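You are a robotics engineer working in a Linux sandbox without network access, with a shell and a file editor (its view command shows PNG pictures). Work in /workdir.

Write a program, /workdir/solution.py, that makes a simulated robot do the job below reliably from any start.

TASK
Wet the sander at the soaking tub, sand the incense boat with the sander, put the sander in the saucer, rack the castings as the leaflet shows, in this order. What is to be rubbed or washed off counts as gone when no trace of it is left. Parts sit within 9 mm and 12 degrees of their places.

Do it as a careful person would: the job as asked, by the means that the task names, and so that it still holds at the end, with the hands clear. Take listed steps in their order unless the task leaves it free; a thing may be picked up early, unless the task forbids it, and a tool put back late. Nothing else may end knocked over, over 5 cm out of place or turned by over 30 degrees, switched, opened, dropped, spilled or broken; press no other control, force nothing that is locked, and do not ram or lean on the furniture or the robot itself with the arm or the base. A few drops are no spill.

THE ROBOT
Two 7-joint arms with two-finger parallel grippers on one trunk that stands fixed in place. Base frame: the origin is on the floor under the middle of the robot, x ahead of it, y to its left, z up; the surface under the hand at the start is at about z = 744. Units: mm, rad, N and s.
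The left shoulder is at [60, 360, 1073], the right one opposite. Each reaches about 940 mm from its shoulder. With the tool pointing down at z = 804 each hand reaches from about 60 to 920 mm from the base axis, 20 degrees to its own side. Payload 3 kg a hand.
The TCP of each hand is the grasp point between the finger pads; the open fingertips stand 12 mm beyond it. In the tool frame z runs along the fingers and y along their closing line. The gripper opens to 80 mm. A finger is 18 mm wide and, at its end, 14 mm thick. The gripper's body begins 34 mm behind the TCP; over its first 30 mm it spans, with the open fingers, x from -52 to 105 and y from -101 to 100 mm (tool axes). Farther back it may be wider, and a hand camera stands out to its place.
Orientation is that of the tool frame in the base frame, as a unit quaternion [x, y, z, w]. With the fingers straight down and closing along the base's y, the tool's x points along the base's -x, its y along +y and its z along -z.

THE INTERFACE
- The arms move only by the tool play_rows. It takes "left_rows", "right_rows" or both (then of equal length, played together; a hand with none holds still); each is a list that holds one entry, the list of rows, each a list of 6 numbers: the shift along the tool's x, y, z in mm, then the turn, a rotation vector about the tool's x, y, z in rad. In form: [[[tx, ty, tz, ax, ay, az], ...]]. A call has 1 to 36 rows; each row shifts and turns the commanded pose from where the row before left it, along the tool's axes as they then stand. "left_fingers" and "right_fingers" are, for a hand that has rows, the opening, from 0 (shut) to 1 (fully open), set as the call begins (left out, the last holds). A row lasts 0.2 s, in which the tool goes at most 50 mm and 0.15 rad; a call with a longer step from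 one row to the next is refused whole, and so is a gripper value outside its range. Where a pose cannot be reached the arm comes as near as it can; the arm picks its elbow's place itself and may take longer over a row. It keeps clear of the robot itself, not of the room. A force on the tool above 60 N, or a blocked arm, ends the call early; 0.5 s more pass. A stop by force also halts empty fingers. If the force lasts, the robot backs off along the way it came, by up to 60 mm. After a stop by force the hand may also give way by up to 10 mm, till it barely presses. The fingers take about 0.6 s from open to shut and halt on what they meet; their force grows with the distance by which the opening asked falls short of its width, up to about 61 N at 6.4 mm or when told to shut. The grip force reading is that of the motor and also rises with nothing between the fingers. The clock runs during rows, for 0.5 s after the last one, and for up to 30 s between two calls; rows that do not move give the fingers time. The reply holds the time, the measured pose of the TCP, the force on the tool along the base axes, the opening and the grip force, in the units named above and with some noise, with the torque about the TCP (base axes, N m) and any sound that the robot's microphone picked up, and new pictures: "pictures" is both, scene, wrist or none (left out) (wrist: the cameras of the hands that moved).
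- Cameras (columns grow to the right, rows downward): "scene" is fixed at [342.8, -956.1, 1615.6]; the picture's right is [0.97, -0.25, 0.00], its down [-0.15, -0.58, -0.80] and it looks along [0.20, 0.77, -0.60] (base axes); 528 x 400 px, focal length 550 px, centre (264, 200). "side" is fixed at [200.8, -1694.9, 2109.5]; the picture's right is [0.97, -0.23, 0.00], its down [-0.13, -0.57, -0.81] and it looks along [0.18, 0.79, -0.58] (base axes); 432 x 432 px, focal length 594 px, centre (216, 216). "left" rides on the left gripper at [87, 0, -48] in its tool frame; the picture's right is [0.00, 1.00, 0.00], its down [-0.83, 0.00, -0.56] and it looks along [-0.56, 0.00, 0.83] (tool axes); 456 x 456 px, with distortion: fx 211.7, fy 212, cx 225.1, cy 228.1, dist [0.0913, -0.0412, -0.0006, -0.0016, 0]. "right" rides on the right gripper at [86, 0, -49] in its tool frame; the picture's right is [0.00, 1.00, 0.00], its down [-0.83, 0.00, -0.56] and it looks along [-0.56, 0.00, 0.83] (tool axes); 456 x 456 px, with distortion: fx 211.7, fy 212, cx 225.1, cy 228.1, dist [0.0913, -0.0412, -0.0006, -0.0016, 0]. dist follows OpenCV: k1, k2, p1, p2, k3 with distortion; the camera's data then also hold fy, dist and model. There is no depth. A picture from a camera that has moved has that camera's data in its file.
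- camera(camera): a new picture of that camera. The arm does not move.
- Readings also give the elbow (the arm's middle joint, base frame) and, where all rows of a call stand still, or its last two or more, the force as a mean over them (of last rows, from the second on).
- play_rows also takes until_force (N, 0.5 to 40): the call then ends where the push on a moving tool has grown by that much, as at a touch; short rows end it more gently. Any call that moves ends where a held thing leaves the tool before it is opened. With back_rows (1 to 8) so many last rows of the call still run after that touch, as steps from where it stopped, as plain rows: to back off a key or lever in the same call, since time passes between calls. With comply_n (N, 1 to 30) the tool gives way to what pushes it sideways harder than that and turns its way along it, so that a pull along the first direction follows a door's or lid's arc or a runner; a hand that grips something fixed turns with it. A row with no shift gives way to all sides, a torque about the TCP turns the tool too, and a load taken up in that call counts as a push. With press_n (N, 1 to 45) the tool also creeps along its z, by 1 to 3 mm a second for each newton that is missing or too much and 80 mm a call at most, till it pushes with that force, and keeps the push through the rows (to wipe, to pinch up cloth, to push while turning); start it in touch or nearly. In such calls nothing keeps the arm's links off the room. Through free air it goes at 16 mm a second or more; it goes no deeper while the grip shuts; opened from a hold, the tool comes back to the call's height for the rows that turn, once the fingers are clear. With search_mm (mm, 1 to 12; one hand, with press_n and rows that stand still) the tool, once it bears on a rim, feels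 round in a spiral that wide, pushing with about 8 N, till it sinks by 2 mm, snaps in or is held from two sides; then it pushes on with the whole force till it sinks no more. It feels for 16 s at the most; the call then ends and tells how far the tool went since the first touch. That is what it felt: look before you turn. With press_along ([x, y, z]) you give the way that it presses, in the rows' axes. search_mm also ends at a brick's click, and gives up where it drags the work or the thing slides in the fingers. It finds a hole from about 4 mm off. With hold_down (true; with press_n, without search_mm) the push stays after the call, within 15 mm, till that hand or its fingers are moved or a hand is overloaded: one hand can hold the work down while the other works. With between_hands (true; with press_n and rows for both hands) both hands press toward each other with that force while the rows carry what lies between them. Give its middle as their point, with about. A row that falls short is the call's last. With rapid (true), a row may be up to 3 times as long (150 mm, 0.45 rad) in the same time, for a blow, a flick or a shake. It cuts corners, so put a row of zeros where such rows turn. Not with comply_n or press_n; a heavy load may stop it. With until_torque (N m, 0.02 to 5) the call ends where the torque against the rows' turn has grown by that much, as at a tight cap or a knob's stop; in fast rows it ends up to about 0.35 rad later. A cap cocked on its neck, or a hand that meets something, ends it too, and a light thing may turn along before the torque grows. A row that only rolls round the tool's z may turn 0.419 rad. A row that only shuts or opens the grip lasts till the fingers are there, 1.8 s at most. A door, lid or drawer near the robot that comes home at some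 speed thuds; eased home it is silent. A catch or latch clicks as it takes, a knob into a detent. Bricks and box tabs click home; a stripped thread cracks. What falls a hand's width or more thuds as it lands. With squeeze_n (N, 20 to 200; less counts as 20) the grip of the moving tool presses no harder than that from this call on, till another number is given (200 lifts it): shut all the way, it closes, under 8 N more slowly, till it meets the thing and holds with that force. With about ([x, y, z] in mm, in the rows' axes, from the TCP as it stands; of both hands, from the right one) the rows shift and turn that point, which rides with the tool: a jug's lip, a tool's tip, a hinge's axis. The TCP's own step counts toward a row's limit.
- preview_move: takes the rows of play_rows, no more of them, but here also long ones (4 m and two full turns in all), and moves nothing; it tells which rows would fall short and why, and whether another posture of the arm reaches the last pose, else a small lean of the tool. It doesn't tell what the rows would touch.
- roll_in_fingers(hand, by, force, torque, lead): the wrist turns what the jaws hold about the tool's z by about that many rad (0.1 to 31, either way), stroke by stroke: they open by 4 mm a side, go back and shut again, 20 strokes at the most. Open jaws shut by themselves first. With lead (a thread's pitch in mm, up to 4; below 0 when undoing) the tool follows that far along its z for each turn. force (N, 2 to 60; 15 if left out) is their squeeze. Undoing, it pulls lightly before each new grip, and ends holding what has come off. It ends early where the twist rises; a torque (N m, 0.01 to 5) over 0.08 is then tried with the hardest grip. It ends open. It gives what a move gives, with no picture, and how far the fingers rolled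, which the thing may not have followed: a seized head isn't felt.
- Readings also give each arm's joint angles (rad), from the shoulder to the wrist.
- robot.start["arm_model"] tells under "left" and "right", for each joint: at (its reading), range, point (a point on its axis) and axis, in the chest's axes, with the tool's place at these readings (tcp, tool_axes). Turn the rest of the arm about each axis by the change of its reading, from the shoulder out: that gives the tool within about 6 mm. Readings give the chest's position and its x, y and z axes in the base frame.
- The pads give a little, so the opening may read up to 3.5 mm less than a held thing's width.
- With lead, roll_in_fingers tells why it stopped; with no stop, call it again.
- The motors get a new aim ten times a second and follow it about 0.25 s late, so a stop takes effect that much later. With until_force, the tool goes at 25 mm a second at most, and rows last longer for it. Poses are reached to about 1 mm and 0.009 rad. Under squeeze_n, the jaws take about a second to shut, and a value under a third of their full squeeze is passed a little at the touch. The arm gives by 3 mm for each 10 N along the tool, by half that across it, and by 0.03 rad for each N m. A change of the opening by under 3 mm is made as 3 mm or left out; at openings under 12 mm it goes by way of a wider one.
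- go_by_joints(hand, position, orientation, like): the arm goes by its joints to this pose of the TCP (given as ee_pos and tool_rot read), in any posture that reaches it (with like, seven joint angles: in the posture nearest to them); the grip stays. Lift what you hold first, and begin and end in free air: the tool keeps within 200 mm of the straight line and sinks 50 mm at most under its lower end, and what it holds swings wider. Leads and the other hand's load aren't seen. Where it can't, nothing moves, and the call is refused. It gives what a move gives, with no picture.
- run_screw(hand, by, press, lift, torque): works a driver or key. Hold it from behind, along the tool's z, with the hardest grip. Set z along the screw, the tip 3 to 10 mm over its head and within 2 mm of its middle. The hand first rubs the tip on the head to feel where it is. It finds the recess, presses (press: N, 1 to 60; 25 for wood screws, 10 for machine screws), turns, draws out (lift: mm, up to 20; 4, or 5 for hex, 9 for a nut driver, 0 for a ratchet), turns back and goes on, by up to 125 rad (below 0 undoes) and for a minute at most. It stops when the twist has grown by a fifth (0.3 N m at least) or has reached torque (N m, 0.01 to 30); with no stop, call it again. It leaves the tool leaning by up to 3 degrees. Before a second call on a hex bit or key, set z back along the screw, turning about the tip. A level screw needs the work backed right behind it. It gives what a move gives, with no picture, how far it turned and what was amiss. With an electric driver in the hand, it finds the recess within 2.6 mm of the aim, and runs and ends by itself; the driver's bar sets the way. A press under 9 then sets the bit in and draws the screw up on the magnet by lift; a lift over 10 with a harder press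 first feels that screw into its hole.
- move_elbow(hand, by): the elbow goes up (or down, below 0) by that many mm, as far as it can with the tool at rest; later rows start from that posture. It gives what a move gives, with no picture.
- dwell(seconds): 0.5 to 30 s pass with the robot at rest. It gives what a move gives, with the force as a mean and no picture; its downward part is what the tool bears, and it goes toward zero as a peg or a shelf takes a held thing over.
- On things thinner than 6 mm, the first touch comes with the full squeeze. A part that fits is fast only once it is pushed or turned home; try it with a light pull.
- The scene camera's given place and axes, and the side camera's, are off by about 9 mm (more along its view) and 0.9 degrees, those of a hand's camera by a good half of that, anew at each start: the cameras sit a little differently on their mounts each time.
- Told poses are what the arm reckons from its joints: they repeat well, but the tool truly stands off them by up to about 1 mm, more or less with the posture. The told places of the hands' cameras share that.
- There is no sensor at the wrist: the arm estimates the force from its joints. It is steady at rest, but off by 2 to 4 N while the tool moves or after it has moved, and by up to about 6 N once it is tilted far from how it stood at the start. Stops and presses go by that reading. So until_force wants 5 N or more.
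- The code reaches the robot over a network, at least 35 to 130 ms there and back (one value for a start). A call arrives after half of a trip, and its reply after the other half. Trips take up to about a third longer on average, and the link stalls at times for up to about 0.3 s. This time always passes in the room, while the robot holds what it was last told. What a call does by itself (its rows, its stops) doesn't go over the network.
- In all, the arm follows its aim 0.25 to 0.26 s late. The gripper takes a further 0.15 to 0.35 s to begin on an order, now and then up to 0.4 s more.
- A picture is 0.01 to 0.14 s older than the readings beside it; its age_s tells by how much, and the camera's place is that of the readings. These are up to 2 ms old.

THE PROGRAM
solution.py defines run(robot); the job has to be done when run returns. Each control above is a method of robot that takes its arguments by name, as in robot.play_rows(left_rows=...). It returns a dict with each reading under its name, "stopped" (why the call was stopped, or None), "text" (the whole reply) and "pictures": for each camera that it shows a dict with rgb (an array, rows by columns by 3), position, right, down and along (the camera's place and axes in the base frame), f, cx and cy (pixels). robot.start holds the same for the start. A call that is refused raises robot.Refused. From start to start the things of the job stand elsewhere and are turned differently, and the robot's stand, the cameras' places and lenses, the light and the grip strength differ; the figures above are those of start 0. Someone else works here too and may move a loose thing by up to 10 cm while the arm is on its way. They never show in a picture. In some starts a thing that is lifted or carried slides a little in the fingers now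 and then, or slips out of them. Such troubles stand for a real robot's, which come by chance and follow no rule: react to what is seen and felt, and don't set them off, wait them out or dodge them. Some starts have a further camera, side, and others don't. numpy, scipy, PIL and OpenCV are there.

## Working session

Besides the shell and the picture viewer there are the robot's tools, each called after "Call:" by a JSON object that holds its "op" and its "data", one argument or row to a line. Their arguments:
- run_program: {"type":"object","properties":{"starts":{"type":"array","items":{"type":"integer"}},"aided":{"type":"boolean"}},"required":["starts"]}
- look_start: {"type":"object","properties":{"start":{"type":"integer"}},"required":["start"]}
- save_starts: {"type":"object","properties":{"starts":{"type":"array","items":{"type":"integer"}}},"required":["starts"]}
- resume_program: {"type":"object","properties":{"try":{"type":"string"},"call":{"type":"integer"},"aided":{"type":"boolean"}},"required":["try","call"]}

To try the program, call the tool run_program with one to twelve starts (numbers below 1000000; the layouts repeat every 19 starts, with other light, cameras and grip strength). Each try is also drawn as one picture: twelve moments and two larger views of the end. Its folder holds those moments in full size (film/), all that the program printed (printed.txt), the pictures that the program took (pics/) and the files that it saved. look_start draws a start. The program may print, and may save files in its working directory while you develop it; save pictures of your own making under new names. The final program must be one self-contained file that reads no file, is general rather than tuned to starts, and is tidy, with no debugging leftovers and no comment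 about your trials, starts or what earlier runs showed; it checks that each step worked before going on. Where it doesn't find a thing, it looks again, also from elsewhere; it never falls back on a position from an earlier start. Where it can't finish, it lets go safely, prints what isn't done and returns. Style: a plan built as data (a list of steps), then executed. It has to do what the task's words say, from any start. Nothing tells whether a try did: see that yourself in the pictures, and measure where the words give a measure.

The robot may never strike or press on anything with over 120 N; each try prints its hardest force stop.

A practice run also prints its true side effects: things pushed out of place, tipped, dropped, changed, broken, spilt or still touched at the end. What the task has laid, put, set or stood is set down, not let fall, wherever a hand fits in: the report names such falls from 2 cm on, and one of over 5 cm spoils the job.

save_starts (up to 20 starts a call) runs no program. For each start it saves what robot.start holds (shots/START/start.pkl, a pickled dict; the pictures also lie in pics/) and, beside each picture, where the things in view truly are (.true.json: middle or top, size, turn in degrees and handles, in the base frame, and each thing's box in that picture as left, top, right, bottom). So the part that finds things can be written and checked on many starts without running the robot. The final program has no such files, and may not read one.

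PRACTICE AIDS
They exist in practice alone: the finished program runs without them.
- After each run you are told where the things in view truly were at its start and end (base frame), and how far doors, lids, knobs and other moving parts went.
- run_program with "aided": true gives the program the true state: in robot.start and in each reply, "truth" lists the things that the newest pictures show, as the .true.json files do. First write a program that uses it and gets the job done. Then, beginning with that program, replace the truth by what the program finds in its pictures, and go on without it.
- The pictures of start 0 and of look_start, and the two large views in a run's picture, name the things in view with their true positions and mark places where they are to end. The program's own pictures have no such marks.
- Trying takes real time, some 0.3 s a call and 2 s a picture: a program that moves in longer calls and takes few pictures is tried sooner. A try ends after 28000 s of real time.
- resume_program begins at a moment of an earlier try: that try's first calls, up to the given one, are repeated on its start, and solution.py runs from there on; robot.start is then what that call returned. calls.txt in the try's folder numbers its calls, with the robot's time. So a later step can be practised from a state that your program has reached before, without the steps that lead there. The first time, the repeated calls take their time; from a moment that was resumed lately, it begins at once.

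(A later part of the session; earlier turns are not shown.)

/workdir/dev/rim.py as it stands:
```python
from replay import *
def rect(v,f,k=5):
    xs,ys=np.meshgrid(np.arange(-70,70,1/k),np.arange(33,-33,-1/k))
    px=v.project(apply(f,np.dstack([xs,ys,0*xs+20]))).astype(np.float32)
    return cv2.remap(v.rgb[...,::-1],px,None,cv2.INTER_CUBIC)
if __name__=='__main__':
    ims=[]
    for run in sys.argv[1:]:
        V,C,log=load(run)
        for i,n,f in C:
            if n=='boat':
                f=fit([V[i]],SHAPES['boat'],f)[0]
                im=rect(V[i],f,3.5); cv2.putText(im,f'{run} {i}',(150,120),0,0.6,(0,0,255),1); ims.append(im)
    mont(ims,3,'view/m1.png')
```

```bash
cd /workdir && cat src/f_bench.py src/g_sight.py
```

```text
# ---------------------------------------------------------------- the bench

Leg = namedtuple("Leg", "hand grasp target")
Station = namedtuple("Station", "hand frame hold sanding")
LEAFLET_ROOM = solid(ANY, on_leaflet(oblong(424, 301, 2)), block((-212, 212), (110,), (0, 267)))
WALL_BEHIND_LEAFLET = 100
HOLLOW = {"tub": (9, 0.37), "saucer": (6, 0.0)}
FLOORS = {"tub": TUB_FLOOR, "saucer": SAUCER_FLOOR, "drainer": RIBS}
LEG_COST = 4


def standing_box(points):
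    """The upright box with rounded corners around some points: its top's pose, half sizes and radius."""
    flat = cv2.convexHull(points[:, :2].astype(np.float32))
    middle, sizes, angle = cv2.minAreaRect(flat)
    radius = min(math.sqrt(max(sizes[0] * sizes[1] - cv2.contourArea(flat), 0) / (4 - PI)), min(sizes) / 2)
    return pose(*middle, points[:, 2].max(), angle * DEG), np.array(sizes) / 2, radius


class Bench:
    """What is known of the things on the bench, and what room they leave."""

    def __init__(self):
        self.level = 744.0
        self.places = {}
        self.border = None

    def mark_border(self):
        """The bench top is known to be there between the feet of the things."""
        points = np.vstack([apply(frame, SHAPES[name].solids[0].points) for name, frame in self.places.items()])
        self.border = ConvexHull(points[points[:, 2] < self.level + 6, :2])

    def beyond(self, points):
        return (points[..., :2] @ self.border.equations[:, :2].T + self.border.equations[:, 2]).max(-1)

    def under(self, point):
        """The thing that bears whatever stands at a point, if any, and the height at which it does."""
        for name, floor in FLOORS.items():
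            if name in self.places:
                x, y, _ = apply(inverse(self.places[name]), point[None])[0]
                outline = cv2.convexHull(SHAPES[name].solids[0].points[:, :2].astype(np.float32))
                if cv2.pointPolygonTest(outline, (x, y), False) > 0:
                    pocketed = name == "drainer" and math.dist((x, y), POCKET) < 5
                    return name, self.level + (POCKET_FLOOR if pocketed else floor)
        return None, self.level

    def room(self, *ignored):
        """A function that gives the least gap between sets of points and the things."""
        boxes = [(*standing_box(apply(frame, body.points)), HOLLOW.get(name)) for name, frame in self.places.items()
                 if name not in ignored + ("leaflet",) for body in SHAPES[name].solids]

        def gap(points):
            flat = points.reshape(-1, 3).astype(np.float32)
            least = np.full(len(flat), 60, np.float32)
            for top, half, radius, hollow in boxes:
                near = np.flatnonzero((flat[:, 2] < top[2, 3] + 60) & (np.abs(flat[:, 1] - top[1, 3]) < half.sum() + 60))
                x, y, z = apply(inverse(top), flat[near]).T
                x, y = np.abs(x) - half[0] + radius, np.abs(y) - half[1] + radius
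                aside = np.hypot(x.clip(0), y.clip(0)) + np.maximum(x, y).clip(None, 0) - radius
                if hollow:
                    aside = np.maximum(aside, -aside - hollow[0] + hollow[1] * z.clip(None, 0))
                distance = np.hypot(aside.clip(0), z.clip(0)) + np.maximum(aside, z).clip(None, 0)
                least[near] = np.minimum(least[near], distance)
            if "leaflet" in self.places:
                local = apply(inverse(self.places["leaflet"]), flat)
                sheet = (LEAFLET_ROOM.planes[:, :3] @ local.T + LEAFLET_ROOM.planes[:, 3:]).max(0)
                least = np.minimum(least, np.minimum(sheet - 3, WALL_BEHIND_LEAFLET - local[:, 1]))
            return least.reshape(points.shape[:-1]).min(-1)
        return gap

    def costs(self, frames, grasps, *ignored):
        """For each pose of a thing, each hand and each grasp: how awkward it is to hold it so."""
        gap, tools = self.room(*ignored), np.array([g.tool for g in grasps])
        bodies = apply(tools, HAND_POINTS)
        fingers = apply(tools, np.array([finger_points(g.width + FINGER_ROOM) for g in grasps]))
        out = np.array([[strain(hand, frame @ tools) for hand in HANDS] for frame in frames])
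        for frame, cost in zip(frames, out):
            able = np.isfinite(cost).any(0)
            if able.any():
                body = apply(frame, bodies[able])
                clear = np.minimum(gap(body), body[..., 2].min(-1) - self.level)
                unseen = (self.beyond(body[:, ::7]).max(-1) - 45).clip(0) / 40
                cost[:, able] += penalty(clear, 2, 15) + penalty(gap(apply(frame, fingers[able])), 1, 5) + unseen
        return out

    def free_spots(self, count, spacing, name, *ignored):
        """Points on the bench top with room for a thing, the roomiest first."""
        points = block(*(np.arange(a, b, 10) for a, b in zip(self.border.min_bound, self.border.max_bound)),
                       [self.level])
        gap = self.room(name, *ignored)
        ring = disc(SHAPES[name].solids[0].points[:, 1].max(), 0, sides=12)
        roomy = np.minimum(gap(points[:, None] + ring), -2 * self.beyond(points[:, None] + ring).max(-1) + 20)
        roomy[np.linalg.norm(points - self.places["tub"][:3, 3], axis=1) < TUB_RADIUS] = 0
        spots = []
        while len(spots) < count and roomy.max() > 12:
            spots.append(points[roomy.argmax()])
            roomy[np.linalg.norm(points - spots[-1], axis=1) < spacing] = 0
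        return spots

    def crowding(self, frames, name, *ignored):
        """The cost of leaving a thing at each of these poses."""
        points = apply(np.array(frames), outline_points(name))
        return penalty(self.room(name, *ignored)(points), 6, 12) + penalty(-self.beyond(points).max(-1), -10, 5)

    def stopovers(self, name):
        """Poses where a thing can be left in order to take it anew."""
        spots = self.free_spots(12, 55, name)
        if name in POTS:
            spots += list(apply(self.places["tub"], block((-30, 0, 30), (-30, 0, 30), [TUB_FLOOR])))
        symmetry = SHAPES[name].symmetry
        yaws = around(12) if symmetry == 1 else around(4) / symmetry if symmetry else [0]
        frames = [pose(*spot, yaw) for spot in spots for yaw in yaws]
        return [frame for frame, cost in zip(frames, self.crowding(frames, name)) if cost < np.inf]

    def route(self, name, start, goals, hands, held=None):
        """The first leg of the easiest way to one of the goals; `held` is a leg already begun."""
        grasps = GRASPS[name] + ([held.grasp] if held else [])
        fee = np.array([[g.cost if hand in hands else np.inf for g in grasps] for hand in HANDS])
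        risks = np.array([g.risk for g in grasps])
        if held:
            first = np.full(fee.shape, np.inf)
            first[HANDS.index(held.hand), -1], fee[:, -1] = 0, np.inf
        else:
            first = self.costs([start], grasps, name)[0] + fee

        def best(frames, onward):
            ways = np.linalg.norm(np.array(frames)[:, :2, 3] - start[:2, 3], axis=1)[:, None, None]
            total = first + onward + ways * (risks + 0.001)
            frame, hand, chosen = np.unravel_index(total.argmin(), total.shape)
            return total.min(), Leg(HANDS[hand], grasps[chosen], frames[frame])

        at_goals = self.costs(goals, grasps, name)
        cost, leg = best(goals, at_goals)
        stops = self.stopovers(name) if cost > 2.5 * LEG_COST else []
        if stops:
            at_stops, at_end = self.costs(stops, grasps, name), at_goals.min(0)
            stay = self.crowding(stops, name) + LEG_COST
            for _ in range(2):
                onward = at_stops + (stay + (at_stops + fee + 300 * risks + at_end).min((1, 2)))[:, None, None]
                at_end = np.minimum(at_end, onward.min(0))
            cost, leg = best(goals + stops, np.concatenate([at_goals, onward]))
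        if cost == np.inf:
            raise Setback(f"no hand can bring the {name} to its place")
        return leg

    def station_costs(self, frames, sander_hand, sandings):
        """For each pose of the boat, each hold on it and each grasp of the sander: how awkward the work is."""
        sands, ignored = HANDS.index(sander_hand), ("boat", "sander")
        starts = np.array([[stroke_start(hold, sanding) for sanding in sandings] for hold in HOLDS])
        total = self.costs(frames, HOLDS, *ignored)[:, 1 - sands, :, None] + penalty(SANDER_LENGTH / 2 - starts, 5, 15)
        corners = [[frame @ pose(x, y, SHAPES["boat"].height) for frame in frames]
                   for x in (starts.min(), STROKE_END) for y in (STROKE_SIDE, -STROKE_SIDE)]
        total += np.max([self.costs(each, sandings, *ignored)[:, sands, None] for each in corners], axis=0)
        gaps = self.room(*ignored)(apply(np.array(corners), outline_points("sander"))).min(0)
        across = np.array([frame[1, 0] * SIDE[sander_hand] for frame in frames])
        return total + (penalty(gaps, 2, 5) + penalty(across, 0.5, 0.5))[:, None, None]

    def dips(self):
        """The poses of the sander with its face under the water."""
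        return variants(raised(self.places["tub"], WATER - 10), 24)

    def station(self, hands, sandings):
        """Where the boat should lie for one of these hands to sand it while the other holds it."""
        spots, options = self.free_spots(90, 22, "boat", "sander"), []
        for hand in hands:
            frames = [pose(*spot, SIDE[hand] * PI / 2 + turn * DEG) for spot in spots for turn in range(-45, 46, 15)]
            frames = [frame for frame, cost in zip(frames, self.crowding(frames, "boat", "sander")) if cost < np.inf]
            fetching = self.costs(self.dips(), sandings, "sander").min(0)[HANDS.index(hand)]
            if "sander" in self.places:
                taking = self.costs(variants(self.places["sander"], 2), sandings, "sander").min(0)
                fetching += taking[HANDS.index(hand)].clip(0, 2.5 * LEG_COST)
            if frames and fetching.min() < np.inf:
                crowding = np.minimum(self.crowding(frames, "boat"), self.crowding(frames, "boat", "sander") + 2)
                total = self.station_costs(frames, hand, sandings) + crowding[:, None, None] + fetching
                frame, hold, sanding = np.unravel_index(total.argmin(), total.shape)
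                options.append((total.min(), Station(hand, frames[frame], HOLDS[hold], sandings[sanding])))
        cost, station = min(options, key=lambda option: option[0], default=(np.inf, None))
        if cost == np.inf:
            raise Setback("there is no room to sand the boat")
        return station


# ---------------------------------------------------------------- finding things

SURE = 0.5
WORK_AREA = (np.array([280.0, -700.0]), np.array([1150.0, 600.0]))
CARRIED = ("sander", "boat") + POTS


def drift(name, a, b):
    """How far the outline of a thing moves between two poses, turns that leave it the same aside."""
    symmetry = SHAPES[name].symmetry
    turn = wrap(yaw_of(a) - yaw_of(b), 2 * PI / symmetry) if symmetry else 0.0
    return math.dist(a[:3, 3], b[:3, 3]) + abs(turn) * span_of(SHAPES[name]) / 3


def best_of(results):
    return max(results, key=lambda result: result[-1])


class Sight:
    """Keeps the places on the bench true to the pictures."""

    def __init__(self, bench):
        self.bench = bench
        self.views = {}

    def hider(self, name):
        """A function that tells which points of a thing are out of sight behind the others."""
        others = {other: frame for other, frame in self.bench.places.items() if other not in (name, "saucer")}
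        tub = others.pop("tub", None)
        screens = [(body, frame) for other, frame in others.items() for body in SHAPES[other].solids]

        def hide(points, eye):
            out = hidden(points, eye, screens)
            if tub is None:
                return out
            local = apply(inverse(tub), points)
            inside = np.hypot(local[:, 0], local[:, 1]) < TUB_RADIUS - 25
            ray = apply(inverse(tub), eye[None]) - local
            at_rim = local + ray * ((SHAPES["tub"].height - local[:, 2:]) / ray[:, 2:]).clip(0)
            sunk = (local[:, 2] < WATER + 2) | (np.hypot(at_rim[:, 0], at_rim[:, 1]) > TUB_RADIUS - 10)
            return out | np.where(inside, sunk, hidden(points, eye, [(SHAPES["tub"].solids[0], tub)]))
        return hide

    def rested(self, name, frame):
        """The pose with the thing standing on whatever is under it."""
        level = self.bench.under(frame[:3, 3])[1] if name in CARRIED else self.bench.level
        return pose(*frame[:2, 3], level, yaw_of(frame))

    def search(self, name, views, area=WORK_AREA, freedom=FLAT):
        """The pose in an area that best explains the views, and how well it does."""
        shape, hide = SHAPES[name], self.hider(name)
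        taken = [frame[:2, 3] for other, frame in self.bench.places.items() if other != name and other in CARRIED]
        levels = {self.bench.level, self.bench.level + (DECK if name in CARRIED else 0)}
        guesses = []
        for view, level in itertools.product(views, levels):
            for guess in scan(view, shape, pose(z=level), *area, 3):
                guess = self.rested(name, guess)
                if abs(guess[2, 3] - level) < 6 and all(drift(name, guess, other) > 6 for other in guesses):
                    guesses.append(guess)
        if name in CARRIED:
            guesses = [guess for guess in guesses if all(math.dist(guess[:2, 3], xy) > 30 for xy in taken)]
        if not guesses:
            return None, 0.0
        slack = 3 + span_of(shape) / 40
        found = sorted((fit(views, shape, guess, freedom, (slack, slack / 2), hide) for guess in guesses),
                       key=lambda result: -result[1])
        finalists = [frame for frame, _ in found[:2]] + [found[0][0] @ pose(yaw=PI)]
        return best_of(fit(views, shape, frame, freedom, hide=hide) for frame in finalists)

    def note(self, name, frame, views):
        """Takes a new pose for a thing; what stood on it is taken to have moved along."""
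        if name in FLOORS and name in self.bench.places:
            shift = frame @ inverse(self.bench.places[name])
            for other in CARRIED:
                if other in self.bench.places and self.bench.under(self.bench.places[other][:3, 3])[0] == name:
                    self.bench.places[other] = shift @ self.bench.places[other]
        self.bench.places[name], self.views[name] = frame, views[-4:]

    def confirm(self, name, views):
        """Looks for a thing in fresh views, first where it should be and then around there."""
        shape, hide, known = SHAPES[name], self.hider(name), self.bench.places.get(name)
        if known is None:
            frame, score = self.search(name, views)
        else:
            frame, score = best_of(fit(views, shape, known, slacks=SLACKS[first:], hide=hide) for first in (0, 2))
            if score < SURE + 0.1 or drift(name, frame, known) > 6:
                rival = self.search(name, views, (known[:2, 3] - 150, known[:2, 3] + 150))
                frame, score = rival if rival[1] > score + 0.05 else (frame, score)
        if score < SURE:
            return False
        if known is not None and drift(name, frame, known) < 6 and name not in CARRIED:
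            joint = fit(self.views[name] + views, shape, known, slacks=SLACKS[2:], hide=hide)[0]
            if fit(views, shape, joint, slacks=(), hide=hide)[1] > 0.7 * score:
                frame, views = joint, self.views[name] + views
        self.note(name, self.rested(name, frame), views)
        return True

    def take_stock(self, views):
        """Finds whatever shows in the views, and then refines the cameras and the bench's height."""
        places = self.bench.places
        if not places:
            frame, score = self.search("tub", views, freedom=np.diag([30, 30, 10, 0, 0, 0]))
            if score < SURE - 0.1:
                return
            self.bench.level, places["tub"] = frame[2, 3], frame
        for name in ("leaflet", "drainer", "saucer", "sander", "boat"):
            if name not in places:
                frame, score = self.search(name, views)
                if score > SURE - 0.1:
                    places[name] = frame
        area = (places["tub"][:2, 3] - 120, places["tub"][:2, 3] + 120)
        while missing := [name for name in POTS if name not in places]:
            name, frame, score = best_of((name, *self.search(name, views, area)) for name in missing)
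            if score < SURE:
                break
            places[name] = frame
        for slack in (4, 3, 2, 1.5):
            self.bench.level += adjust(views, places, {name: self.hider(name) for name in places}, slack)
        self.views = {name: sorted(views, key=lambda view: -math.dist(view.tool[:3, 3], frame[:3, 3]))[-4:]
                      for name, frame in places.items()}

    def in_hand(self, name, held, view):
        """The grasp as the hand's camera shows it; the held thing is then masked in the view."""
        frame = view.tool @ inverse(held.tool)
        x, y, z = view.tool[:3, :3].T
        swing = np.r_[np.cross(y, frame[:3, 3] - view.tool[:3, 3]), y]
        freedom = np.c_[np.r_[8 * x, 0, 0, 0], np.r_[0.3 * y, 0, 0, 0], np.r_[8 * z, 0, 0, 0], 0.1 * swing]
        guesses = [view.tool @ pose(z=slid) @ turned(ry=swung) @ inverse(held.tool)
                   for slid in (0, 5, 10) for swung in (0, -0.15, 0.15, -0.3, 0.3)]
        results = [fit([view], SHAPES[name], guess, freedom, hide=self.hider(name)) for guess in guesses]
        frame, score = best_of([(results[0][0], results[0][1] + 0.04)] + results)
        view.cover([apply(frame, SHAPES[name].solids[0].points)])
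        return held._replace(tool=inverse(frame) @ view.tool) if score > SURE - 0.1 else held
```

```bash
cd /workdir && cat src/h_job.py dev/debug.py dev/build.sh
```

```text
# ---------------------------------------------------------------- handling

Load = namedtuple("Load", "name grasp")
PARKED = {hand: pointing(330, 430 * SIDE[hand], 1120) for hand in HANDS}
ABOVE_ALL = 105


class Handler:
    """Looking, taking, carrying and setting down."""

    def __init__(self, robot):
        self.arms, self.bench = Arms(robot), Bench()
        self.sight = Sight(self.bench)
        self.loads = {}

    def holder_of(self, name):
        return next((hand for hand, load in self.loads.items() if load.name == name), None)

    def travel(self, hand, target, alone=True):
        """Goes to a pose in free air, over the things but no higher than needed."""
        if alone:
            self.park(OTHER[hand])
        start, gap = self.arms.tool(hand), self.bench.room()
        points = np.vstack([HAND_POINTS, finger_points(WIDE_OPEN)])
        if hand in self.loads:
            name, held = self.loads[hand]
            points = np.vstack([points, apply(inverse(held.tool), outline_points(name))])
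        for level in min(start[2, 3], target[2, 3]) + np.arange(0, 260, 10):
            ends = [raised(end, max(level - end[2, 3], 0)) for end in (start, target)]
            swept = apply(np.array(ends[:1] + course(hand, *ends, 8)), points)
            if gap(swept).min() > 17 and swept[..., 2].min() > self.bench.level + 20:
                break
        self.arms.move(hand, *ends, target)

    def park(self, hand):
        if apart(self.arms.tool(hand), PARKED[hand])[0] > 30:
            self.rise(hand, ABOVE_ALL + 40)
            self.travel(hand, PARKED[hand], alone=False)

    def rise(self, hand, height):
        tool = self.arms.tool(hand)
        if tool[2, 3] < self.bench.level + height - 3:
            self.arms.move(hand, raised(tool, self.bench.level + height - tool[2, 3]))

    def look(self, hand):
        view = self.arms.view(hand)
        if hand in self.loads:
            name, held = self.loads[hand]
            if self.arms.opening(hand) < held.width - 5:
                raise Setback(f"the {name} slipped out of the fingers")
            self.loads[hand] = Load(name, self.sight.in_hand(name, held, view))
        return view

    def look_at(self, hand, point, height, turn=0.0, lean=0.0):
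        """A view of a point on the bench from above it, or from as near as the arm reaches."""
        toward = bearing(hand, point)
        tool = pointing(*point[:2], self.bench.level + height, toward + turn, lean)
        gap = self.bench.room()
        for _ in range(50):
            if strain(hand, tool) < 2 and gap(apply(tool, HAND_POINTS)) > 25:
                break
            tool = pose(-10 * math.cos(toward), -10 * math.sin(toward), 2) @ tool
        self.travel(hand, tool)
        return self.look(hand)

    def nearest_hand(self, point):
        return min(HANDS, key=lambda hand: math.dist(point[:2], SHOULDERS[hand][:2]) + 200 * (hand in self.loads)
                   + 0.3 * math.dist(point[:2], self.arms.tool(hand)[:2, 3]))

    def observe(self, name, hand=None):
        """Makes sure where a thing is: from where the hand stands if it shows there, else from elsewhere."""
        if hand and self.sight.confirm(name, [self.look(hand)]):
            return
        views = []
        known = [self.bench.places[name][:2, 3]] * 3 if name in self.bench.places else []
        for point, turn in zip(known + [(600, 250), (600, 0), (600, -200), (600, -400)], itertools.cycle((0, 1, -1))):
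            views.append(self.look_at(self.nearest_hand(point), point, 160 + 20 * len(views), turn))
            if self.sight.confirm(name, views):
                return
        self.bench.places.pop(name, None)
        if not self.sight.confirm(name, views):
            raise Setback(f"the {name} is nowhere to be seen")

    def take(self, hand, name, chosen):
        """Grips a thing after a last look at it; tells whether it still lay fit for that grasp."""
        planned = self.bench.places[name]
        height = max(55, self.bench.level + ABOVE_ALL + 5 - (planned @ chosen.tool)[2, 3])
        self.travel(hand, raised(planned @ chosen.tool, height))
        self.observe(name, hand)
        frame = self.bench.places[name]
        distance, angle = apart(frame, planned)
        if distance > 12 or angle > 0.3 or self.bench.costs([frame], [chosen], name)[0, HANDS.index(hand), 0] == np.inf:
            return False
        self.travel(hand, raised(frame @ chosen.tool, height))
        self.arms.fingers(hand, chosen.width + FINGER_ROOM)
        if self.arms.feel(hand, frame @ chosen.tool):
            raise Setback(f"the {hand} hand met something on its way down to the {name}")
        self.arms.fingers(hand, 0)
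        if abs(self.arms.opening(hand) - chosen.width + 1) > 3.5:
            raise Setback(f"the {hand} hand did not close on the {name} as it should")
        self.loads[hand] = Load(name, chosen._replace(tool=inverse(frame) @ self.arms.tool(hand)))
        del self.bench.places[name]
        return True

    def let_go(self, hand):
        """Opens the fingers a little, draws the hand up and opens them fully."""
        if hand in self.loads:
            name, held = self.loads.pop(hand)
            self.sight.note(name, self.sight.rested(name, self.arms.tool(hand) @ inverse(held.tool)), [])
        self.arms.fingers(hand, self.arms.opening(hand) + FINGER_ROOM)
        self.rise(hand, ABOVE_ALL + 35)
        self.arms.fingers(hand, WIDE_OPEN)

    def lower(self, hand, frame):
        """Lowers the load to a pose until it touches; gives how far above that pose it did."""
        tool = frame @ self.loads[hand].grasp.tool
        if not (self.arms.feel(hand, raised(tool, 8)) or self.arms.feel(hand, raised(tool, -10), pace=1.5)):
            raise Setback(f"nothing bears the {self.loads[hand].name} where it was to be set")
        return self.arms.tool(hand)[2, 3] - tool[2, 3]

    def set_down(self, hand, target):
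        """Sets the load down after a last look at its place; tells whether the place was still there."""
        name = self.loads[hand].name
        base = self.bench.under(target[:3, 3])[0]
        height = self.bench.level + ABOVE_ALL - target[2, 3] if base in ("drainer", "saucer") else 30
        self.travel(hand, raised(target, height) @ self.loads[hand].grasp.tool)
        if base in ("drainer", "saucer"):
            seat = inverse(self.bench.places[base]) @ target
            self.observe(base, hand)
            if drift(name, self.bench.places[base] @ seat, target) > 5:
                return False
            target = self.bench.places[base] @ seat
        else:
            self.look(hand)
        self.travel(hand, raised(target, height) @ self.loads[hand].grasp.tool)
        if self.lower(hand, target) > 12:
            raise Setback(f"the {name} met something on its way down")
        self.let_go(hand)
        self.observe(name, hand)
        return True

    def carry(self, name, goals, within):
        """Brings a thing to one of the poses that `goals` gives, by way of the bench if need be."""
        for _ in range(7):
            hand = self.holder_of(name)
            hands = [each for each in HANDS if each == hand or each not in self.loads]
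            if hand:
                held = self.loads[hand].grasp
                start = self.arms.tool(hand) @ inverse(held.tool)
                self.set_down(hand, self.bench.route(name, start, goals(), hands, Leg(hand, held, None)).target)
            elif name not in self.bench.places:
                self.observe(name)
            elif any(drift(name, self.bench.places[name], goal) < within for goal in goals()):
                return
            else:
                leg = self.bench.route(name, self.bench.places[name], goals(), hands)
                if self.take(leg.hand, name, leg.grasp):
                    self.set_down(leg.hand, leg.target)
        raise Setback(f"the {name} did not get to its place")

    def recover(self):
        """Gets both hands into free air after a setback and finds what they may have lost."""
        for hand in sorted(HANDS, key=lambda hand: -self.arms.tool(hand)[2, 3]):
            self.arms.play(hand, [STILL] * 3)
            load = self.loads.get(hand)
            if load and self.arms.opening(hand) > load.grasp.width - 5:
                self.rise(hand, ABOVE_ALL + load.grasp.tool[2, 3])
            else:
                self.let_go(hand)


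# ---------------------------------------------------------------- the job

class Job(Handler):
    """The steps of the job.  Each may be called again after a setback."""

    def __init__(self, robot):
        super().__init__(robot)
        self.station = None
        self.rough = [0.0, PI]

    def survey(self):
        """Calibrates both hand cameras and finds every thing."""
        views = []
        for hand, y in (("right", -200), ("left", 70)):
            toward = bearing(hand, (600, y))
            own = [self.look_at(hand, (x, y + aside * SIDE[hand]), height, turn * DEG - toward / 2, lean * DEG)
                   for x, aside, height, turn, lean in ((560, 90, 345, 0, 15), (570, 0, 240, -65, 0),
                                                        (600, 0, 220, 0, 25), (510, 0, 200, 0, -15),
                                                        (570, 0, 240, 65, 0))]
            self.arms.mounts[hand][:] = mount_from_features(own)
            views += [view.remasked() for view in own]
        self.bench.places.clear()
        self.sight.take_stock(views)
        for hand, name, height, turn in (("left", "tub", 180, 0), ("left", "boat", 140, 0), ("right", "boat", 140, 0),
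                                         ("right", "drainer", 150, -1), ("right", "saucer", 140, 0)):
            if name in self.bench.places:
                views.append(self.look_at(hand, self.bench.places[name][:2, 3], height, turn))
        self.sight.take_stock(views)
        for name in SHAPES:
            if name not in self.bench.places:
                self.observe(name)
        self.bench.mark_border()

    def boat_goals(self):
        return [self.station.frame @ pose(yaw=end) for end in self.rough]

    def lay_out(self):
        """Lays the boat where there is room for two hands, unless the sander still lies there."""
        self.station = self.bench.station(HANDS, SANDING_GRASPS)
        if self.bench.crowding([self.station.frame], "boat")[0] < np.inf:
            self.carry("boat", self.boat_goals, 6)

    def fetch_sander(self):
        hand, sanding = self.station.hand, self.station.sanding

        def costs(frames):
            return self.bench.costs(frames, [sanding], "sander")[:, HANDS.index(hand), 0]

        for _ in range(4):
            if self.holder_of("sander"):
                return
            ways = costs(variants(self.bench.places["sander"], 2))
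            if ways.min() < np.inf:
                self.take(hand, "sander", sanding._replace(tool=pose(yaw=PI * ways.argmin()) @ sanding.tool))
            else:
                stops = self.bench.stopovers("sander")
                total = costs(stops) + self.bench.crowding(stops, "sander")
                goals = [goal for stop, cost in zip(stops, total) if cost < total.min() + 1 for goal in variants(stop, 2)]
                self.carry("sander", lambda: goals, 6)
        raise Setback("the sander could not be taken")

    def wet(self):
        """Holds the sander's face under the water for a moment."""
        self.fetch_sander()
        hand = self.station.hand
        for _ in range(3):
            dips, held = self.bench.dips(), self.loads[hand].grasp
            dip = dips[self.bench.costs(dips, [held])[:, HANDS.index(hand), 0].argmin()]
            self.travel(hand, raised(dip, ABOVE_ALL) @ held.tool)
            self.observe("tub", hand)
            if drift("tub", dip, self.bench.dips()[0]) < 4:
                break
        self.travel(hand, raised(dip, ABOVE_ALL) @ self.loads[hand].grasp.tool)
        if self.arms.feel(hand, dip @ self.loads[hand].grasp.tool):
            raise Setback("the sander met something on its way into the water")
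        self.arms.play(hand, [STILL] * 12)
        self.arms.move(hand, raised(self.arms.tool(hand), 40))
        self.arms.play(hand, [STILL] * 5)

    def sand_half(self, end):
        """With the boat held at one end, rubs the sander along both rims of the other half."""
        hand, hold = self.station.hand, self.station.hold
        if not self.take(OTHER[hand], "boat", hold._replace(tool=pose(yaw=end) @ hold.tool)):
            return
        frame = self.sight.rested("boat", self.arms.tool(OTHER[hand]) @ inverse(hold.tool))
        self.bench.places["boat"] = frame @ pose(yaw=end)
        del self.loads[OTHER[hand]]

        def over(x, y, z=0):
            return frame @ pose(x, y, SHAPES["boat"].height + z) @ self.station.sanding.tool

        self.travel(hand, over(STROKE_END + 50, 0, ABOVE_ALL), alone=False)
        self.arms.move(hand, over(STROKE_END, 0, ABOVE_ALL - 20))
        near = stroke_start(hold, self.station.sanding)
        for side in (STROKE_SIDE, -STROKE_SIDE):
            self.arms.feel(hand, over(STROKE_END, side, 8))
            self.arms.feel(hand, over(STROKE_END, side, -8), pace=1.5)
            tool = self.arms.tool(hand)
            inward = np.r_[tool[:3, :3].T @ frame[:3, 0] * (near - STROKE_END) / 2, 0, 0, 0]
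            stroke = [(way * inward).tolist() for way in (1, 1, 0, -1, -1, 0)]
            if stopped := self.arms.play(hand, stroke * 6, press_n=8, press_along=(-tool[2, :3]).tolist()):
                raise Setback(f"the sanding was cut short: {stopped}")
            self.arms.move(hand, over(STROKE_END, side, 12))
        self.arms.move(hand, over(STROKE_END, 0, 20), over(STROKE_END, 0, ABOVE_ALL - 20),
                       over(STROKE_END + 50, 0, ABOVE_ALL))
        self.park(hand)
        self.let_go(OTHER[hand])
        self.observe("boat", OTHER[hand])
        self.rough.remove(end)

    def sand(self):
        while self.rough:
            self.carry("boat", self.boat_goals, 6)
            self.sand_half(min(self.rough, key=lambda end: drift("boat", self.bench.places["boat"],
                                                                 self.station.frame @ pose(yaw=end))))
            if self.rough:
                self.wet()

    def put(self, name, base, seat, ways):
        """Puts a thing in its seat on another, turned any of so many ways."""
        self.carry(name, lambda: variants(self.bench.places[base] @ seat, ways), 6)

    def withdraw(self):
        for hand in HANDS:
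            self.park(hand)


Step = namedtuple("Step", "words action arguments", defaults=[()])

PLAN = [
    Step("look over the bench", Job.survey),
    Step("lay the boat ready", Job.lay_out),
    Step("wet the sander at the soaking tub", Job.wet),
    Step("sand the incense boat", Job.sand),
    Step("put the sander in the saucer", Job.put, ("sander", "saucer", pose(z=SAUCER_FLOOR), 2)),
    Step("rack the incense boat", Job.put, ("boat", "drainer", pose(*POCKET, POCKET_FLOOR), 1)),
    Step("rack a taper pot", Job.put, ("taper pot", "drainer", pose(*PEGS[0][:2], RIBS), 16)),
    Step("rack the other taper pot", Job.put, ("second taper pot", "drainer", pose(*PEGS[1][:2], RIBS), 16)),
    Step("rack the cube pot", Job.put, ("cube pot", "drainer", pose(*PEGS[2][:2], RIBS), 4)),
    Step("rack the six-sided pot", Job.put, ("six-sided pot", "drainer", pose(*PEGS[3][:2], RIBS), 6)),
    Step("draw the hands back", Job.withdraw),
]


def run(robot):
    job = Job(robot)
    for number, step in enumerate(PLAN):
        for attempt in range(3):
            try:
                if attempt:
                    job.recover()
                step.action(job, *step.arguments)
                break
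            except (Setback, robot.Refused) as trouble:
                print(f"{step.words}: {trouble}")
        else:
            print("Not done:", "; ".join(step.words for step in PLAN[number:]))
            return
    print("The job is done.")


# ======== development only
import pickle, time, traceback
_NAMES={'soaking tub':'tub','incense boat':'boat','peg drainer':'drainer','drainer leaflet':'leaflet'}
_S={'t':0,'truth':[],'n':0,'pic':0}
def _fm(f): return f"({f[0,3]:.1f},{f[1,3]:.1f},{f[2,3]:.1f},{yaw_of(f)/DEG:.0f})"
_LOG=[]
def _log(*a): _LOG.append(' '.join(map(str,(f"[{_S['n']} t{_S['t']:.0f}]",)+a)))
_print=print
def print(*a,**k): _print(f"[{_S['n']}]",*a,**k); _log('PRINT',*a)
def _err(name,f):
    c=[t for t in _S['truth'] if 'centre' in t and _NAMES.get(t['name'],t['name'])==name.replace('second ','')]
    if not c or f is None: return ''
    mid=apply(f,np.array([[0,0,SHAPES[name].height/2]]))[0]
    t=min(c,key=lambda t:math.dist(t['centre'],mid)); sy=SHAPES[name].symmetry
    return f"err {np.round(mid-t['centre'],1).tolist()} {wrap(yaw_of(f)-t['yaw']*DEG,2*PI/sy)/DEG if sy else 0:.1f} tilt {t['tilt']}"
class _Rec:
    def __init__(s,r): s.r=r; s.start=r.start; s.Refused=r.Refused; s.log=[]
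    def __getattr__(s,k):
        def f(**kw):
            _S['n']+=1
            out=getattr(s.r,k)(**kw); s.log.append((k,kw,{a:b for a,b in out.items() if a!='pictures'}))
            _S['t']=out.get('t',_S['t'])
            if k=='camera': _S['truth']=out.get('truth',[])
            if out.get('stopped') and 'until_force' not in kw: _log('STOP',out['stopped'][:200])
            elif out.get('stopped') and 'force on the tool changed' not in out['stopped']: _log('STOP',out['stopped'][:200])
            if 'sound' in out.get('text',''): _log('SOUND',[l for l in out['text'].split('\n') if 'sound' in l])
            return out
        return f
def _wrap(cls,name,after=None,before=None):
    old=getattr(cls,name)
    def new(self,*a,**k):
        if before: before(self,*a,**k)
        out=old(self,*a,**k)
        if after: after(self,out,*a,**k)
        return out
    setattr(cls,name,new)
def _conf(s,out,name,views):
    f=s.bench.places.get(name)
    _log('  confirm',name,out,f is not None and _fm(f),f is not None and round(fit(views,SHAPES[name],f,slacks=(),hide=s.hider(name))[1],2),_err(name,f))
    _S.setdefault('seen',[]).append((_S['n'],name,views[-1],dict(s.bench.places)))
_wrap(Sight,'confirm',_conf)
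_wrap(Sight,'search',lambda s,out,name,*a,**k:_S.get('stock') and _log('    search',name,out[0] is not None and _fm(out[0]),round(out[1],2)))
def _stock(s,out,views):
    _log('stock level',round(s.bench.level,1),*[f"{n[:5]}{_fm(f)}{fit(views,SHAPES[n],f,slacks=(),hide=s.hider(n))[1]:.2f}" for n,f in s.bench.places.items()]); _S['stock']=len(views)>10
    _log('mounts',np.round(views[0].mount,1),np.round(views[5].mount,1))
_wrap(Sight,'take_stock',_stock)
def _inh(s,out,name,held,view):
    d=inverse(held.tool)@out.tool
    _log('  in hand',name,'kept' if out is held else '',np.round(d[:3,3],1).tolist(),round(math.asin(d[0,2])/DEG,1),_err(name,view.tool@inverse(out.tool)))
    _S.setdefault('seen',[]).append((_S['n'],name,view,{name:view.tool@inverse(out.tool)}))
_wrap(Sight,'in_hand',_inh)
_wrap(Handler,'take',lambda s,out,h,n,g:_log('  took',out,s.arms.opening(h)),lambda s,h,n,g:_log('take',h,n,f"w{g.width} z{g.tool[2,3]-SHAPES[n].height:.0f} l{math.asin(g.tool[2,0])/DEG:.0f}"))
_wrap(Handler,'set_down',None,lambda s,h,t:_log('set down',h,_fm(t)))
_wrap(Handler,'lower',lambda s,out,h,f:_log('  lowered',round(out,1),s.arms.readings[h+'_force']))
_wrap(Bench,'station',lambda s,out,*a:_log('station',out.hand,_fm(out.frame),[round(math.asin(g.tool[2,0])/DEG) for g in out[2:]]))
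_run=run
def run(robot):
    rec=_Rec(robot)
    try: _run(rec)
    except Exception: traceback.print_exc(file=__import__('sys').stdout)
    _log('end cpu',round(time.process_time())); open('log.txt','w').write('\n'.join(_LOG)+'\n')
    pickle.dump(({a:b for a,b in robot.start.items() if a!='pictures'},rec.log),open('log.pkl','wb'))
#!/bin/bash
cd /workdir; cat src/*.py > solution.py
[ "$1" = final ] || cat dev/debug.py >> solution.py
python3 -m pyflakes solution.py 2>/dev/null | head; python3 -c "import solution"; wc -l solution.py
```

```bash
cd /workdir && dev/build.sh && ls runs | tail -30 && ls runs/011_start4* && cat dev/replay.py dev/rim2.py dev/sub.py && grep -n "press_n" runs/011_start4*/calls.txt | cut -c1-300
```

```text
1369 solution.py
002_start0
003_start0
004_start19
005_start19
006_start2
007_start2
008_start1
009_start1
009_start12
009_start16
009_start3
009_start4
009_start6
010_start10
011_start0
011_start1
011_start2
011_start3
011_start4
011_start5
012_start0
013_start5
014_start7
calls.txt
film
film.png
log.txt
pics
printed.txt
solution.py
import sys,pickle,io,contextlib
sys.path.insert(0,'/workdir/dev')
from lib import *
import json,re,os
def rundir(run): return sorted(glob.glob(f'/workdir/runs/{run}') or glob.glob(f'/workdir/runs/{run.replace("_","_start")}') or glob.glob(f'/workdir/runs/{run}*'))[0]
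def picfile(d,i):
    ns=[int(l.split()[0]) for l in open(d+'/calls.txt') if l.strip().endswith('camera')]
    return [f for f in sorted(glob.glob(d+'/pics/*.png'),key=lambda f:int(f.split('/')[-1].split('_')[0])) if '/000_' not in f][ns.index(i)]
def picture(d,i):
    f=picfile(d,i); p=json.load(open(f[:-3]+'json')); p['rgb']=np.ascontiguousarray(cv2.imread(f)[...,::-1]); return p
class Lazy(dict):
    def __init__(s,mk): s.mk=mk
    def __missing__(s,i): s[i]=s.mk(i); return s[i]
def load(run):
    d=rundir(run); txt=open(d+'/log.txt' if os.path.exists(d+'/log.txt') else d+'/printed.txt').read()
    start,log=pickle.load(open(d+'/log.pkl','rb')) if os.path.exists(d+'/log.pkl') else (None,None)
    m=re.findall(r'mounts \[(.*?)\] \[(.*?)\]',txt)[-1]
    M={'right':np.array(m[0].split(),float),'left':np.array(m[1].split(),float)}
    def mk(i):
        h=picfile(d,i).split('_')[-1][:-4]; p=picture(d,i)
        if log:
            last=[o for k,kw,o in log[:i] if 'left_ee_pos' in o][-1]; v=View(p,M[h],tool_of(last,h),last[h+'_gripper_width']); v.truth=log[i-1][2].get('truth',[])
        else:
            v=View(p,M[h],np.eye(4),80); v.tool=v.told@inverse(np.array([[0,-.826,-.563,87],[1,0,0,0],[0,-.563,.826,-48],[0,0,0,1]])); v.remasked()
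        v.hand=h; return v
    C=[(int(a),n,pose(float(x),float(y),float(z),float(w)*DEG)) for a,n,x,y,z,w in re.findall(r'\[(\d+) t\d+\]\s+confirm (.*?) True \((.*?),(.*?),(.*?),(.*?)\)',txt)]
    return Lazy(mk),C,log
def calls(run,a,b):
    start,log=pickle.load(open(rundir(run)+'/log.pkl','rb'))
    for i,(k,kw,out) in enumerate(log,1):
        if a<=i<=b:
            if k!='play_rows': print(i,k,kw); continue
            h='left' if 'left_rows' in kw else 'right'
            print(i,h[0],len(kw[h+'_rows'][0]),{x[-7:]:np.round(y,2).tolist() for x,y in kw.items() if 'rows' not in x and 'along' not in x},out['t'],out[h+'_ee_pos'],out[h+'_force'],out[h+'_ft_torque'],out[h+'_gripper_width'],out[OTHER[h]+'_force'],(out['stopped'] or '')[:90],[l[:100] for l in out['text'].split('\n') if not l.startswith(('left','right','chest','t:','stopped','done'))] or '')
if __name__=='__main__': calls(sys.argv[1],int(sys.argv[2]),int(sys.argv[3]))
from rim import *
ims=[]
for run in sys.argv[1:]:
    V,C,log=load(run); txt=open(rundir(run)+'/log.txt').read()
    holds=[int(x) for x in re.findall(r'\[(\d+) t\d+\] take \w+ boat w56 z-2',txt)]
    B=[(i,f) for i,n,f in C if n=='boat']
    sel=[[b for b in B if b[0]>h+12][:2][-1] for h in holds if [b for b in B if b[0]>h+12]]+[B[-1]]
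    for i,f in sel[:3]:
        f=fit([V[i]],SHAPES['boat'],f)[0]
        im=rect(V[i],f,3.5); cv2.putText(im,f'{run} {i}',(150,120),0,0.6,(0,0,255),1); ims.append(im)
mont(ims,3,'view/m1.png')
def sub(f,*pairs):
    f='/workdir/'+f; s=open(f).read()
    for a,b in pairs:
        assert a in s,(f,a)
        s=s.replace(a,b)
    open(f,'w').write(s)
def between(f,a,b,new):
    f='/workdir/'+f; s=open(f).read(); i=s.index(a); j=s.index(b,i+1) if b else len(s)
    open(f,'w').write(s[:i]+new+s[j:])
```

```bash
cd /workdir && for s in 2 4; do echo == $s; head -60 runs/011_start$s*/log.txt | cut -c1-220; done
```

```text
== 2
[22 t44] stock level 745.6 tub(626.1,255.7,745.6,-1)0.83 leafl(960.7,28.3,745.6,-81)0.93 drain(761.0,-237.7,745.6,-88)0.86 sauce(561.0,-114.1,745.6,83)0.82 sande(552.2,19.5,745.6,151)0.91 boat(761.5,39.4,745.6,-122)0.84 
[22 t44] mounts [-0.3  4.4  2.3 -5.  -0.4 -0.7] [3.6 3.7 0.9 2.5 5.2 4. ]
[35 t106] stock level 745.5 tub(626.0,255.7,745.5,-2)0.82 leafl(960.8,28.3,745.5,-81)0.89 drain(760.7,-237.6,745.5,-88)0.84 sauce(561.0,-114.4,745.5,83)0.83 sande(552.2,19.4,745.5,151)0.92 boat(761.8,39.6,745.5,-122)0.84
[35 t106] mounts [-0.7  4.3  2.8 -5.1  0.7 -0.3] [3.4 3.5 0.7 2.3 5.6 3.8]
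[35 t106] station left (648.1,10.0,745.5,90) [-20, -14]
[35 t106] take right boat w56 z2 l-10
[37 t114]   confirm boat True (762.1,39.6,745.5,-123) 0.92 err [0.1, -0.4, -0.5] -0.5 tilt 0
[41 t124]   took True 54.6
[41 t124] set down right (648.1,10.0,745.5,-90)
[43 t127]   in hand boat  [0.1, 0.1, -0.6] 0.5 err [0.0, 0.8, 0.2] 0.2 tilt 0
[46 t133]   lowered -0.3 [1.9, -1.7, -0.4]
[50 t138]   confirm boat True (648.8,10.1,745.5,-90) 0.92 err [-0.2, 0.1, -0.5] -0.1 tilt 0
[50 t138] take left sander w41 z-9 l-14
[54 t152]   confirm sander True (552.2,19.5,745.5,151) 0.86 err [0.2, 0.5, -0.5] -0.6 tilt 0
[58 t162]   took True 40.0
[60 t169]   in hand sander  [1.4, -0.6, -0.5] -0.6 err [1.0, -1.0, -0.7] 0.3 tilt 1
[60 t169]   confirm tub True (626.3,255.8,745.5,-2) 0.82 err [0.3, -0.2, -0.0] 0.0 tilt 0
[65 t182] take right boat w56 z-2 l-20
[69 t195]   confirm boat True (648.8,9.9,745.5,-90) 0.93 err [-0.2, -0.1, -0.5] -0.1 tilt 0
[73 t204]   took True 54.8
[89 t247]   confirm boat True (648.8,10.6,745.5,-90) 0.94 err [-0.2, 0.6, -0.5] -0.5 tilt 0
[93 t258]   in hand sander  [0.4, 0.2, -0.1] 3.6 err [0.8, 0.5, -0.9] -0.3 tilt 4
[93 t258]   confirm tub True (626.2,255.8,745.5,-3) 0.69 err [0.2, -0.2, -0.0] 0.0 tilt 0
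[98 t272] take right boat w56 z1 l0
[102 t285]   confirm boat True (648.8,10.4,745.5,-91) 0.94 err [-0.2, 0.4, -0.5] -0.5 tilt 0
[106 t295]   took True 54.6
[106 t295] set down right (698.1,-20.0,745.5,150)
[108 t300]   in hand boat  [-0.7, -0.5, -0.1] 0.6 err [-0.1, 0.3, -0.1] 0.3 tilt 0
[111 t306]   lowered 0.2 [0.8, -2.1, -0.7]
[115 t311]   confirm boat True (698.6,-19.5,745.5,149) 0.93 err [-0.4, 0.5, -0.5] -0.6 tilt 0
[115 t311] take right boat w56 z1 l0
[117 t318]   confirm boat True (699.1,-19.9,745.5,150) 0.93 err [0.1, 0.1, -0.5] -0.4 tilt 0
[121 t328]   took True 54.8
[121 t328] set down right (648.1,10.0,745.5,90)
[123 t331]   in hand boat  [-0.3, -0.4, -0.3] 1.0 err [-0.2, -0.6, -0.7] 0.3 tilt 0
[126 t338]   lowered -0.7 [0.6, -1.7, 2.8]
[130 t342]   confirm boat True (647.7,10.6,745.5,90) 0.94 err [-0.3, -0.4, -0.5] -0.5 tilt 0
[130 t342] take right boat w56 z-2 l-20
[132 t345]   confirm boat True (647.9,10.6,745.5,89) 0.9 err [-0.1, -0.4, -0.5] -0.6 tilt 0
[136 t355]   took True 54.8
[152 t403]   confirm boat True (647.6,11.0,745.5,89) 0.92 err [-0.4, -0.0, -0.5] 0.2 tilt 0
[152 t403] set down left (561.0,-114.4,749.0,-97)
[157 t418]   in hand sander  [1.1, -0.0, 0.3] 0.8 err [-0.2, -0.7, -0.5] -0.5 tilt 2
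[157 t418]   confirm saucer True (561.0,-114.3,745.5,83) 0.83 err [-0.0, -0.3, -0.5] -0.4 tilt 0
[160 t427]   lowered 0.3 [0.7, -0.7, 0.1]
[164 t432]   confirm sander True (561.4,-113.4,749.0,-98) 0.82 err [0.4, -0.4, -1.0] -0.6 tilt 0
[164 t432] take right boat w56 z3 l20
[168 t446]   confirm boat True (647.5,10.7,745.5,89) 0.94 err [-0.5, -0.3, -0.5] 0.4 tilt 0
[172 t456]   took True 54.8
[172 t456] set down right (717.3,-193.4,758.5,-88)
[174 t463]   in hand boat  [0.9, 0.4, -0.3] 0.3 err [0.7, 0.8, -0.8] 0.5 tilt 0
[174 t463]   confirm drainer True (760.5,-237.4,745.5,-88) 0.74 err [0.5, -0.4, -0.5] -0.2 tilt 0
[177 t472]   lowered -0.7 [0.4, -0.3, -0.2]
[181 t476]   confirm boat True (717.8,-193.1,758.5,-88) 0.94 err [-0.2, 0.9, -0.5] -0.4 tilt 0
[181 t476] take left taper pot w50 z-9 l0
[185 t489]   confirm taper pot True (666.6,324.5,749.5,-177) 0.84 err [-0.4, -0.5, -0.5] 0.0 tilt 180
[189 t497]   took True 48.8
[189 t497] set down left (668.1,-10.0,745.5,0)
[192 t506]   in hand taper pot  [-1.8, 0.6, 0.1] 2.7 err [0.9, 1.1, 0.5] 0.0 tilt 180
[195 t512]   lowered 1.4 [-0.5, -0.3, 0.8]
== 4
[22 t42] stock level 745.5 tub(616.2,29.0,745.5,0)0.85 leafl(842.5,-256.3,745.5,-102)0.90 drain(581.0,-461.5,745.5,-107)0.80 sauce(380.1,-379.9,745.5,85)0.68 sande(489.2,-176.6,745.5,-150)0.87 boat(610.5,-226.1,745.5,136
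[22 t42] mounts [-3.2 -1.8  9.7  9.6  7.7  3.1] [ 2.   3.8  8.5 -1.7 -6.9 -2.4]
[33 t100] stock level 745.5 tub(616.3,28.9,745.5,-0)0.84 leafl(842.5,-256.4,745.5,-102)0.86 drain(581.0,-461.1,745.5,-107)0.79 sauce(379.7,-379.7,745.5,85)0.74 sande(489.4,-176.3,745.5,-151)0.86 boat(610.4,-226.0,745.5,1
[33 t100] mounts [-2.8 -1.7  9.9 10.   6.6  3.8] [ 1.7  4.1  8.5 -1.  -6.3 -2.3]
[33 t100] station right (477.6,-299.0,745.5,-90) [-26, -7]
[33 t100] take right boat w56 z1 l0
[35 t110]   confirm boat True (610.8,-226.9,745.5,136) 0.93 err [0.8, -0.9, 0.5] 0.3 tilt 0
[39 t119]   took True 54.4
[39 t119] set down right (477.6,-299.0,745.5,90)
[41 t122]   in hand boat  [0.0, -0.7, -6.0] -0.9 err [0.1, -0.6, 0.8] 1.0 tilt 2
[44 t128]   lowered 0.2 [0.3, 0.2, -1.5]
[48 t133]   confirm boat True (478.8,-299.2,745.5,89) 0.93 err [0.8, -0.2, 0.5] 0.1 tilt 0
[48 t133] take right sander w41 z-9 l-7
[50 t136]   confirm sander True (489.2,-175.9,745.5,-151) 0.86 err [1.2, 1.1, 0.5] -0.1 tilt 0
[54 t146]   took True 40.0
[56 t149]   in hand sander  [1.2, -0.1, 0.1] -0.8 err [2.1, -0.3, 1.1] 0.1 tilt 0
[56 t149]   confirm tub True (616.4,29.1,745.5,-1) 0.86 err [0.4, 0.1, 1.0] 0.0 tilt 0
[61 t162] take left boat w56 z-2 l-26
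[66 t178]   confirm boat True (478.9,-298.1,745.5,89) 0.92 err [0.9, 0.9, 0.5] 0.2 tilt 0
[70 t187]   took True 54.8
[86 t232]   confirm boat True (479.4,-298.5,745.5,89) 0.93 err [0.4, 0.5, 0.5] -0.0 tilt 0
[90 t246]   in hand sander  [0.8, -0.4, 0.1] 8.3 err [1.6, 0.7, 1.1] 0.1 tilt 9
[90 t246]   confirm tub True (616.3,29.2,745.5,-1) 0.85 err [0.3, 0.2, 1.0] 0.0 tilt 0
[95 t259] take left boat w56 z2 l-10
[100 t276]   confirm boat True (479.3,-298.3,745.5,89) 0.92 err [0.3, 0.7, 0.5] -0.2 tilt 0
[104 t285]   took True 54.4
[104 t285] set down left (507.6,-229.0,745.5,180)
[106 t290]   in hand boat  [-0.1, -0.6, -0.0] -0.6 err [0.0, -0.0, 0.4] 0.3 tilt 0
[109 t296]   lowered 0.2 [0.3, 0.4, 0.2]
[113 t300]   confirm boat True (507.5,-229.7,745.5,180) 0.91 err [0.5, 0.3, 0.5] -0.2 tilt 0
[113 t300] take left boat w56 z1 l0
[115 t307]   confirm boat True (508.7,-229.3,745.5,180) 0.86 err [1.7, 0.7, 0.5] -0.4 tilt 0
[119 t316]   took True 54.4
[119 t316] set down left (477.6,-299.0,745.5,-90)
[121 t321]   in hand boat  [0.2, 0.7, -0.0] 0.0 err [0.9, 0.4, 0.9] -0.2 tilt 0
[124 t327]   lowered -0.1 [-0.6, 0.9, -1.3]
[128 t332]   confirm boat True (477.9,-299.2,745.5,-90) 0.91 err [-0.1, 0.8, 0.5] -0.2 tilt 0
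[128 t332] take left boat w56 z-2 l-26
[130 t334]   confirm boat True (478.0,-299.2,745.5,-90) 0.89 err [-0.0, 0.8, 0.5] -0.1 tilt 0
[134 t343]   took True 54.4
[150 t387]   confirm boat True (478.5,-299.7,745.5,-91) 0.91 err [0.5, 0.3, 0.5] 0.4 tilt 0
[150 t387] set down right (379.7,-379.7,749.0,-95)
[154 t398]   in hand sander  [-0.5, -0.1, 0.4] -4.4 err [0.8, 0.3, 0.3] -0.5 tilt 4
[154 t398]   confirm saucer True (379.6,-379.7,745.5,85) 0.84 err [0.6, 0.3, 0.5] -0.2 tilt 0
[157 t407]   lowered 0.7 [-0.9, -0.1, 1.6]
[161 t412]   confirm sander True (379.6,-380.5,749.0,-94) 0.81 err [0.6, 0.5, 0.0] 0.6 tilt 0
[161 t412] take right boat w56 z1 l0
[163 t415]   confirm boat True (478.6,-300.3,745.5,-91) 0.91 err [0.6, -0.3, 0.5] 0.5 tilt 0
[167 t424]   took True 54.4
[167 t424] set down right (554.5,-405.2,758.5,-107)
[169 t426]   in hand boat  [-0.2, -0.5, -0.1] 0.5 err [0.4, 0.3, 0.5] 0.6 tilt 0
[169 t426]   confirm drainer True (581.0,-460.7,745.5,-107) 0.73 err [1.0, -0.7, 0.5] -0.4 tilt 0
[172 t435]   lowered -0.1 [-0.1, -0.3, -2.0]
[176 t440]   confirm boat True (555.2,-405.2,758.5,-107) 0.94 err [0.2, -0.2, 0.5] -0.4 tilt 0
[176 t440] take right taper pot w50 z-9 l0
[178 t447]   confirm taper pot True (678.1,80.4,749.5,18) 0.78 err [0.1, 0.4, 0.5] 0.0 tilt 180
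[182 t455]   took True 49.6
[182 t455] set down right (652.1,-390.8,763.5,-40)
[184 t460]   in hand taper pot  [-1.6, -0.3, 0.2] 2.3 err [0.3, -0.3, 0.1] 0.0 tilt 180
[184 t460]   confirm drainer True (581.1,-460.3,745.5,-107) 0.84 err [1.1, -0.3, 0.5] -0.4 tilt 0
```

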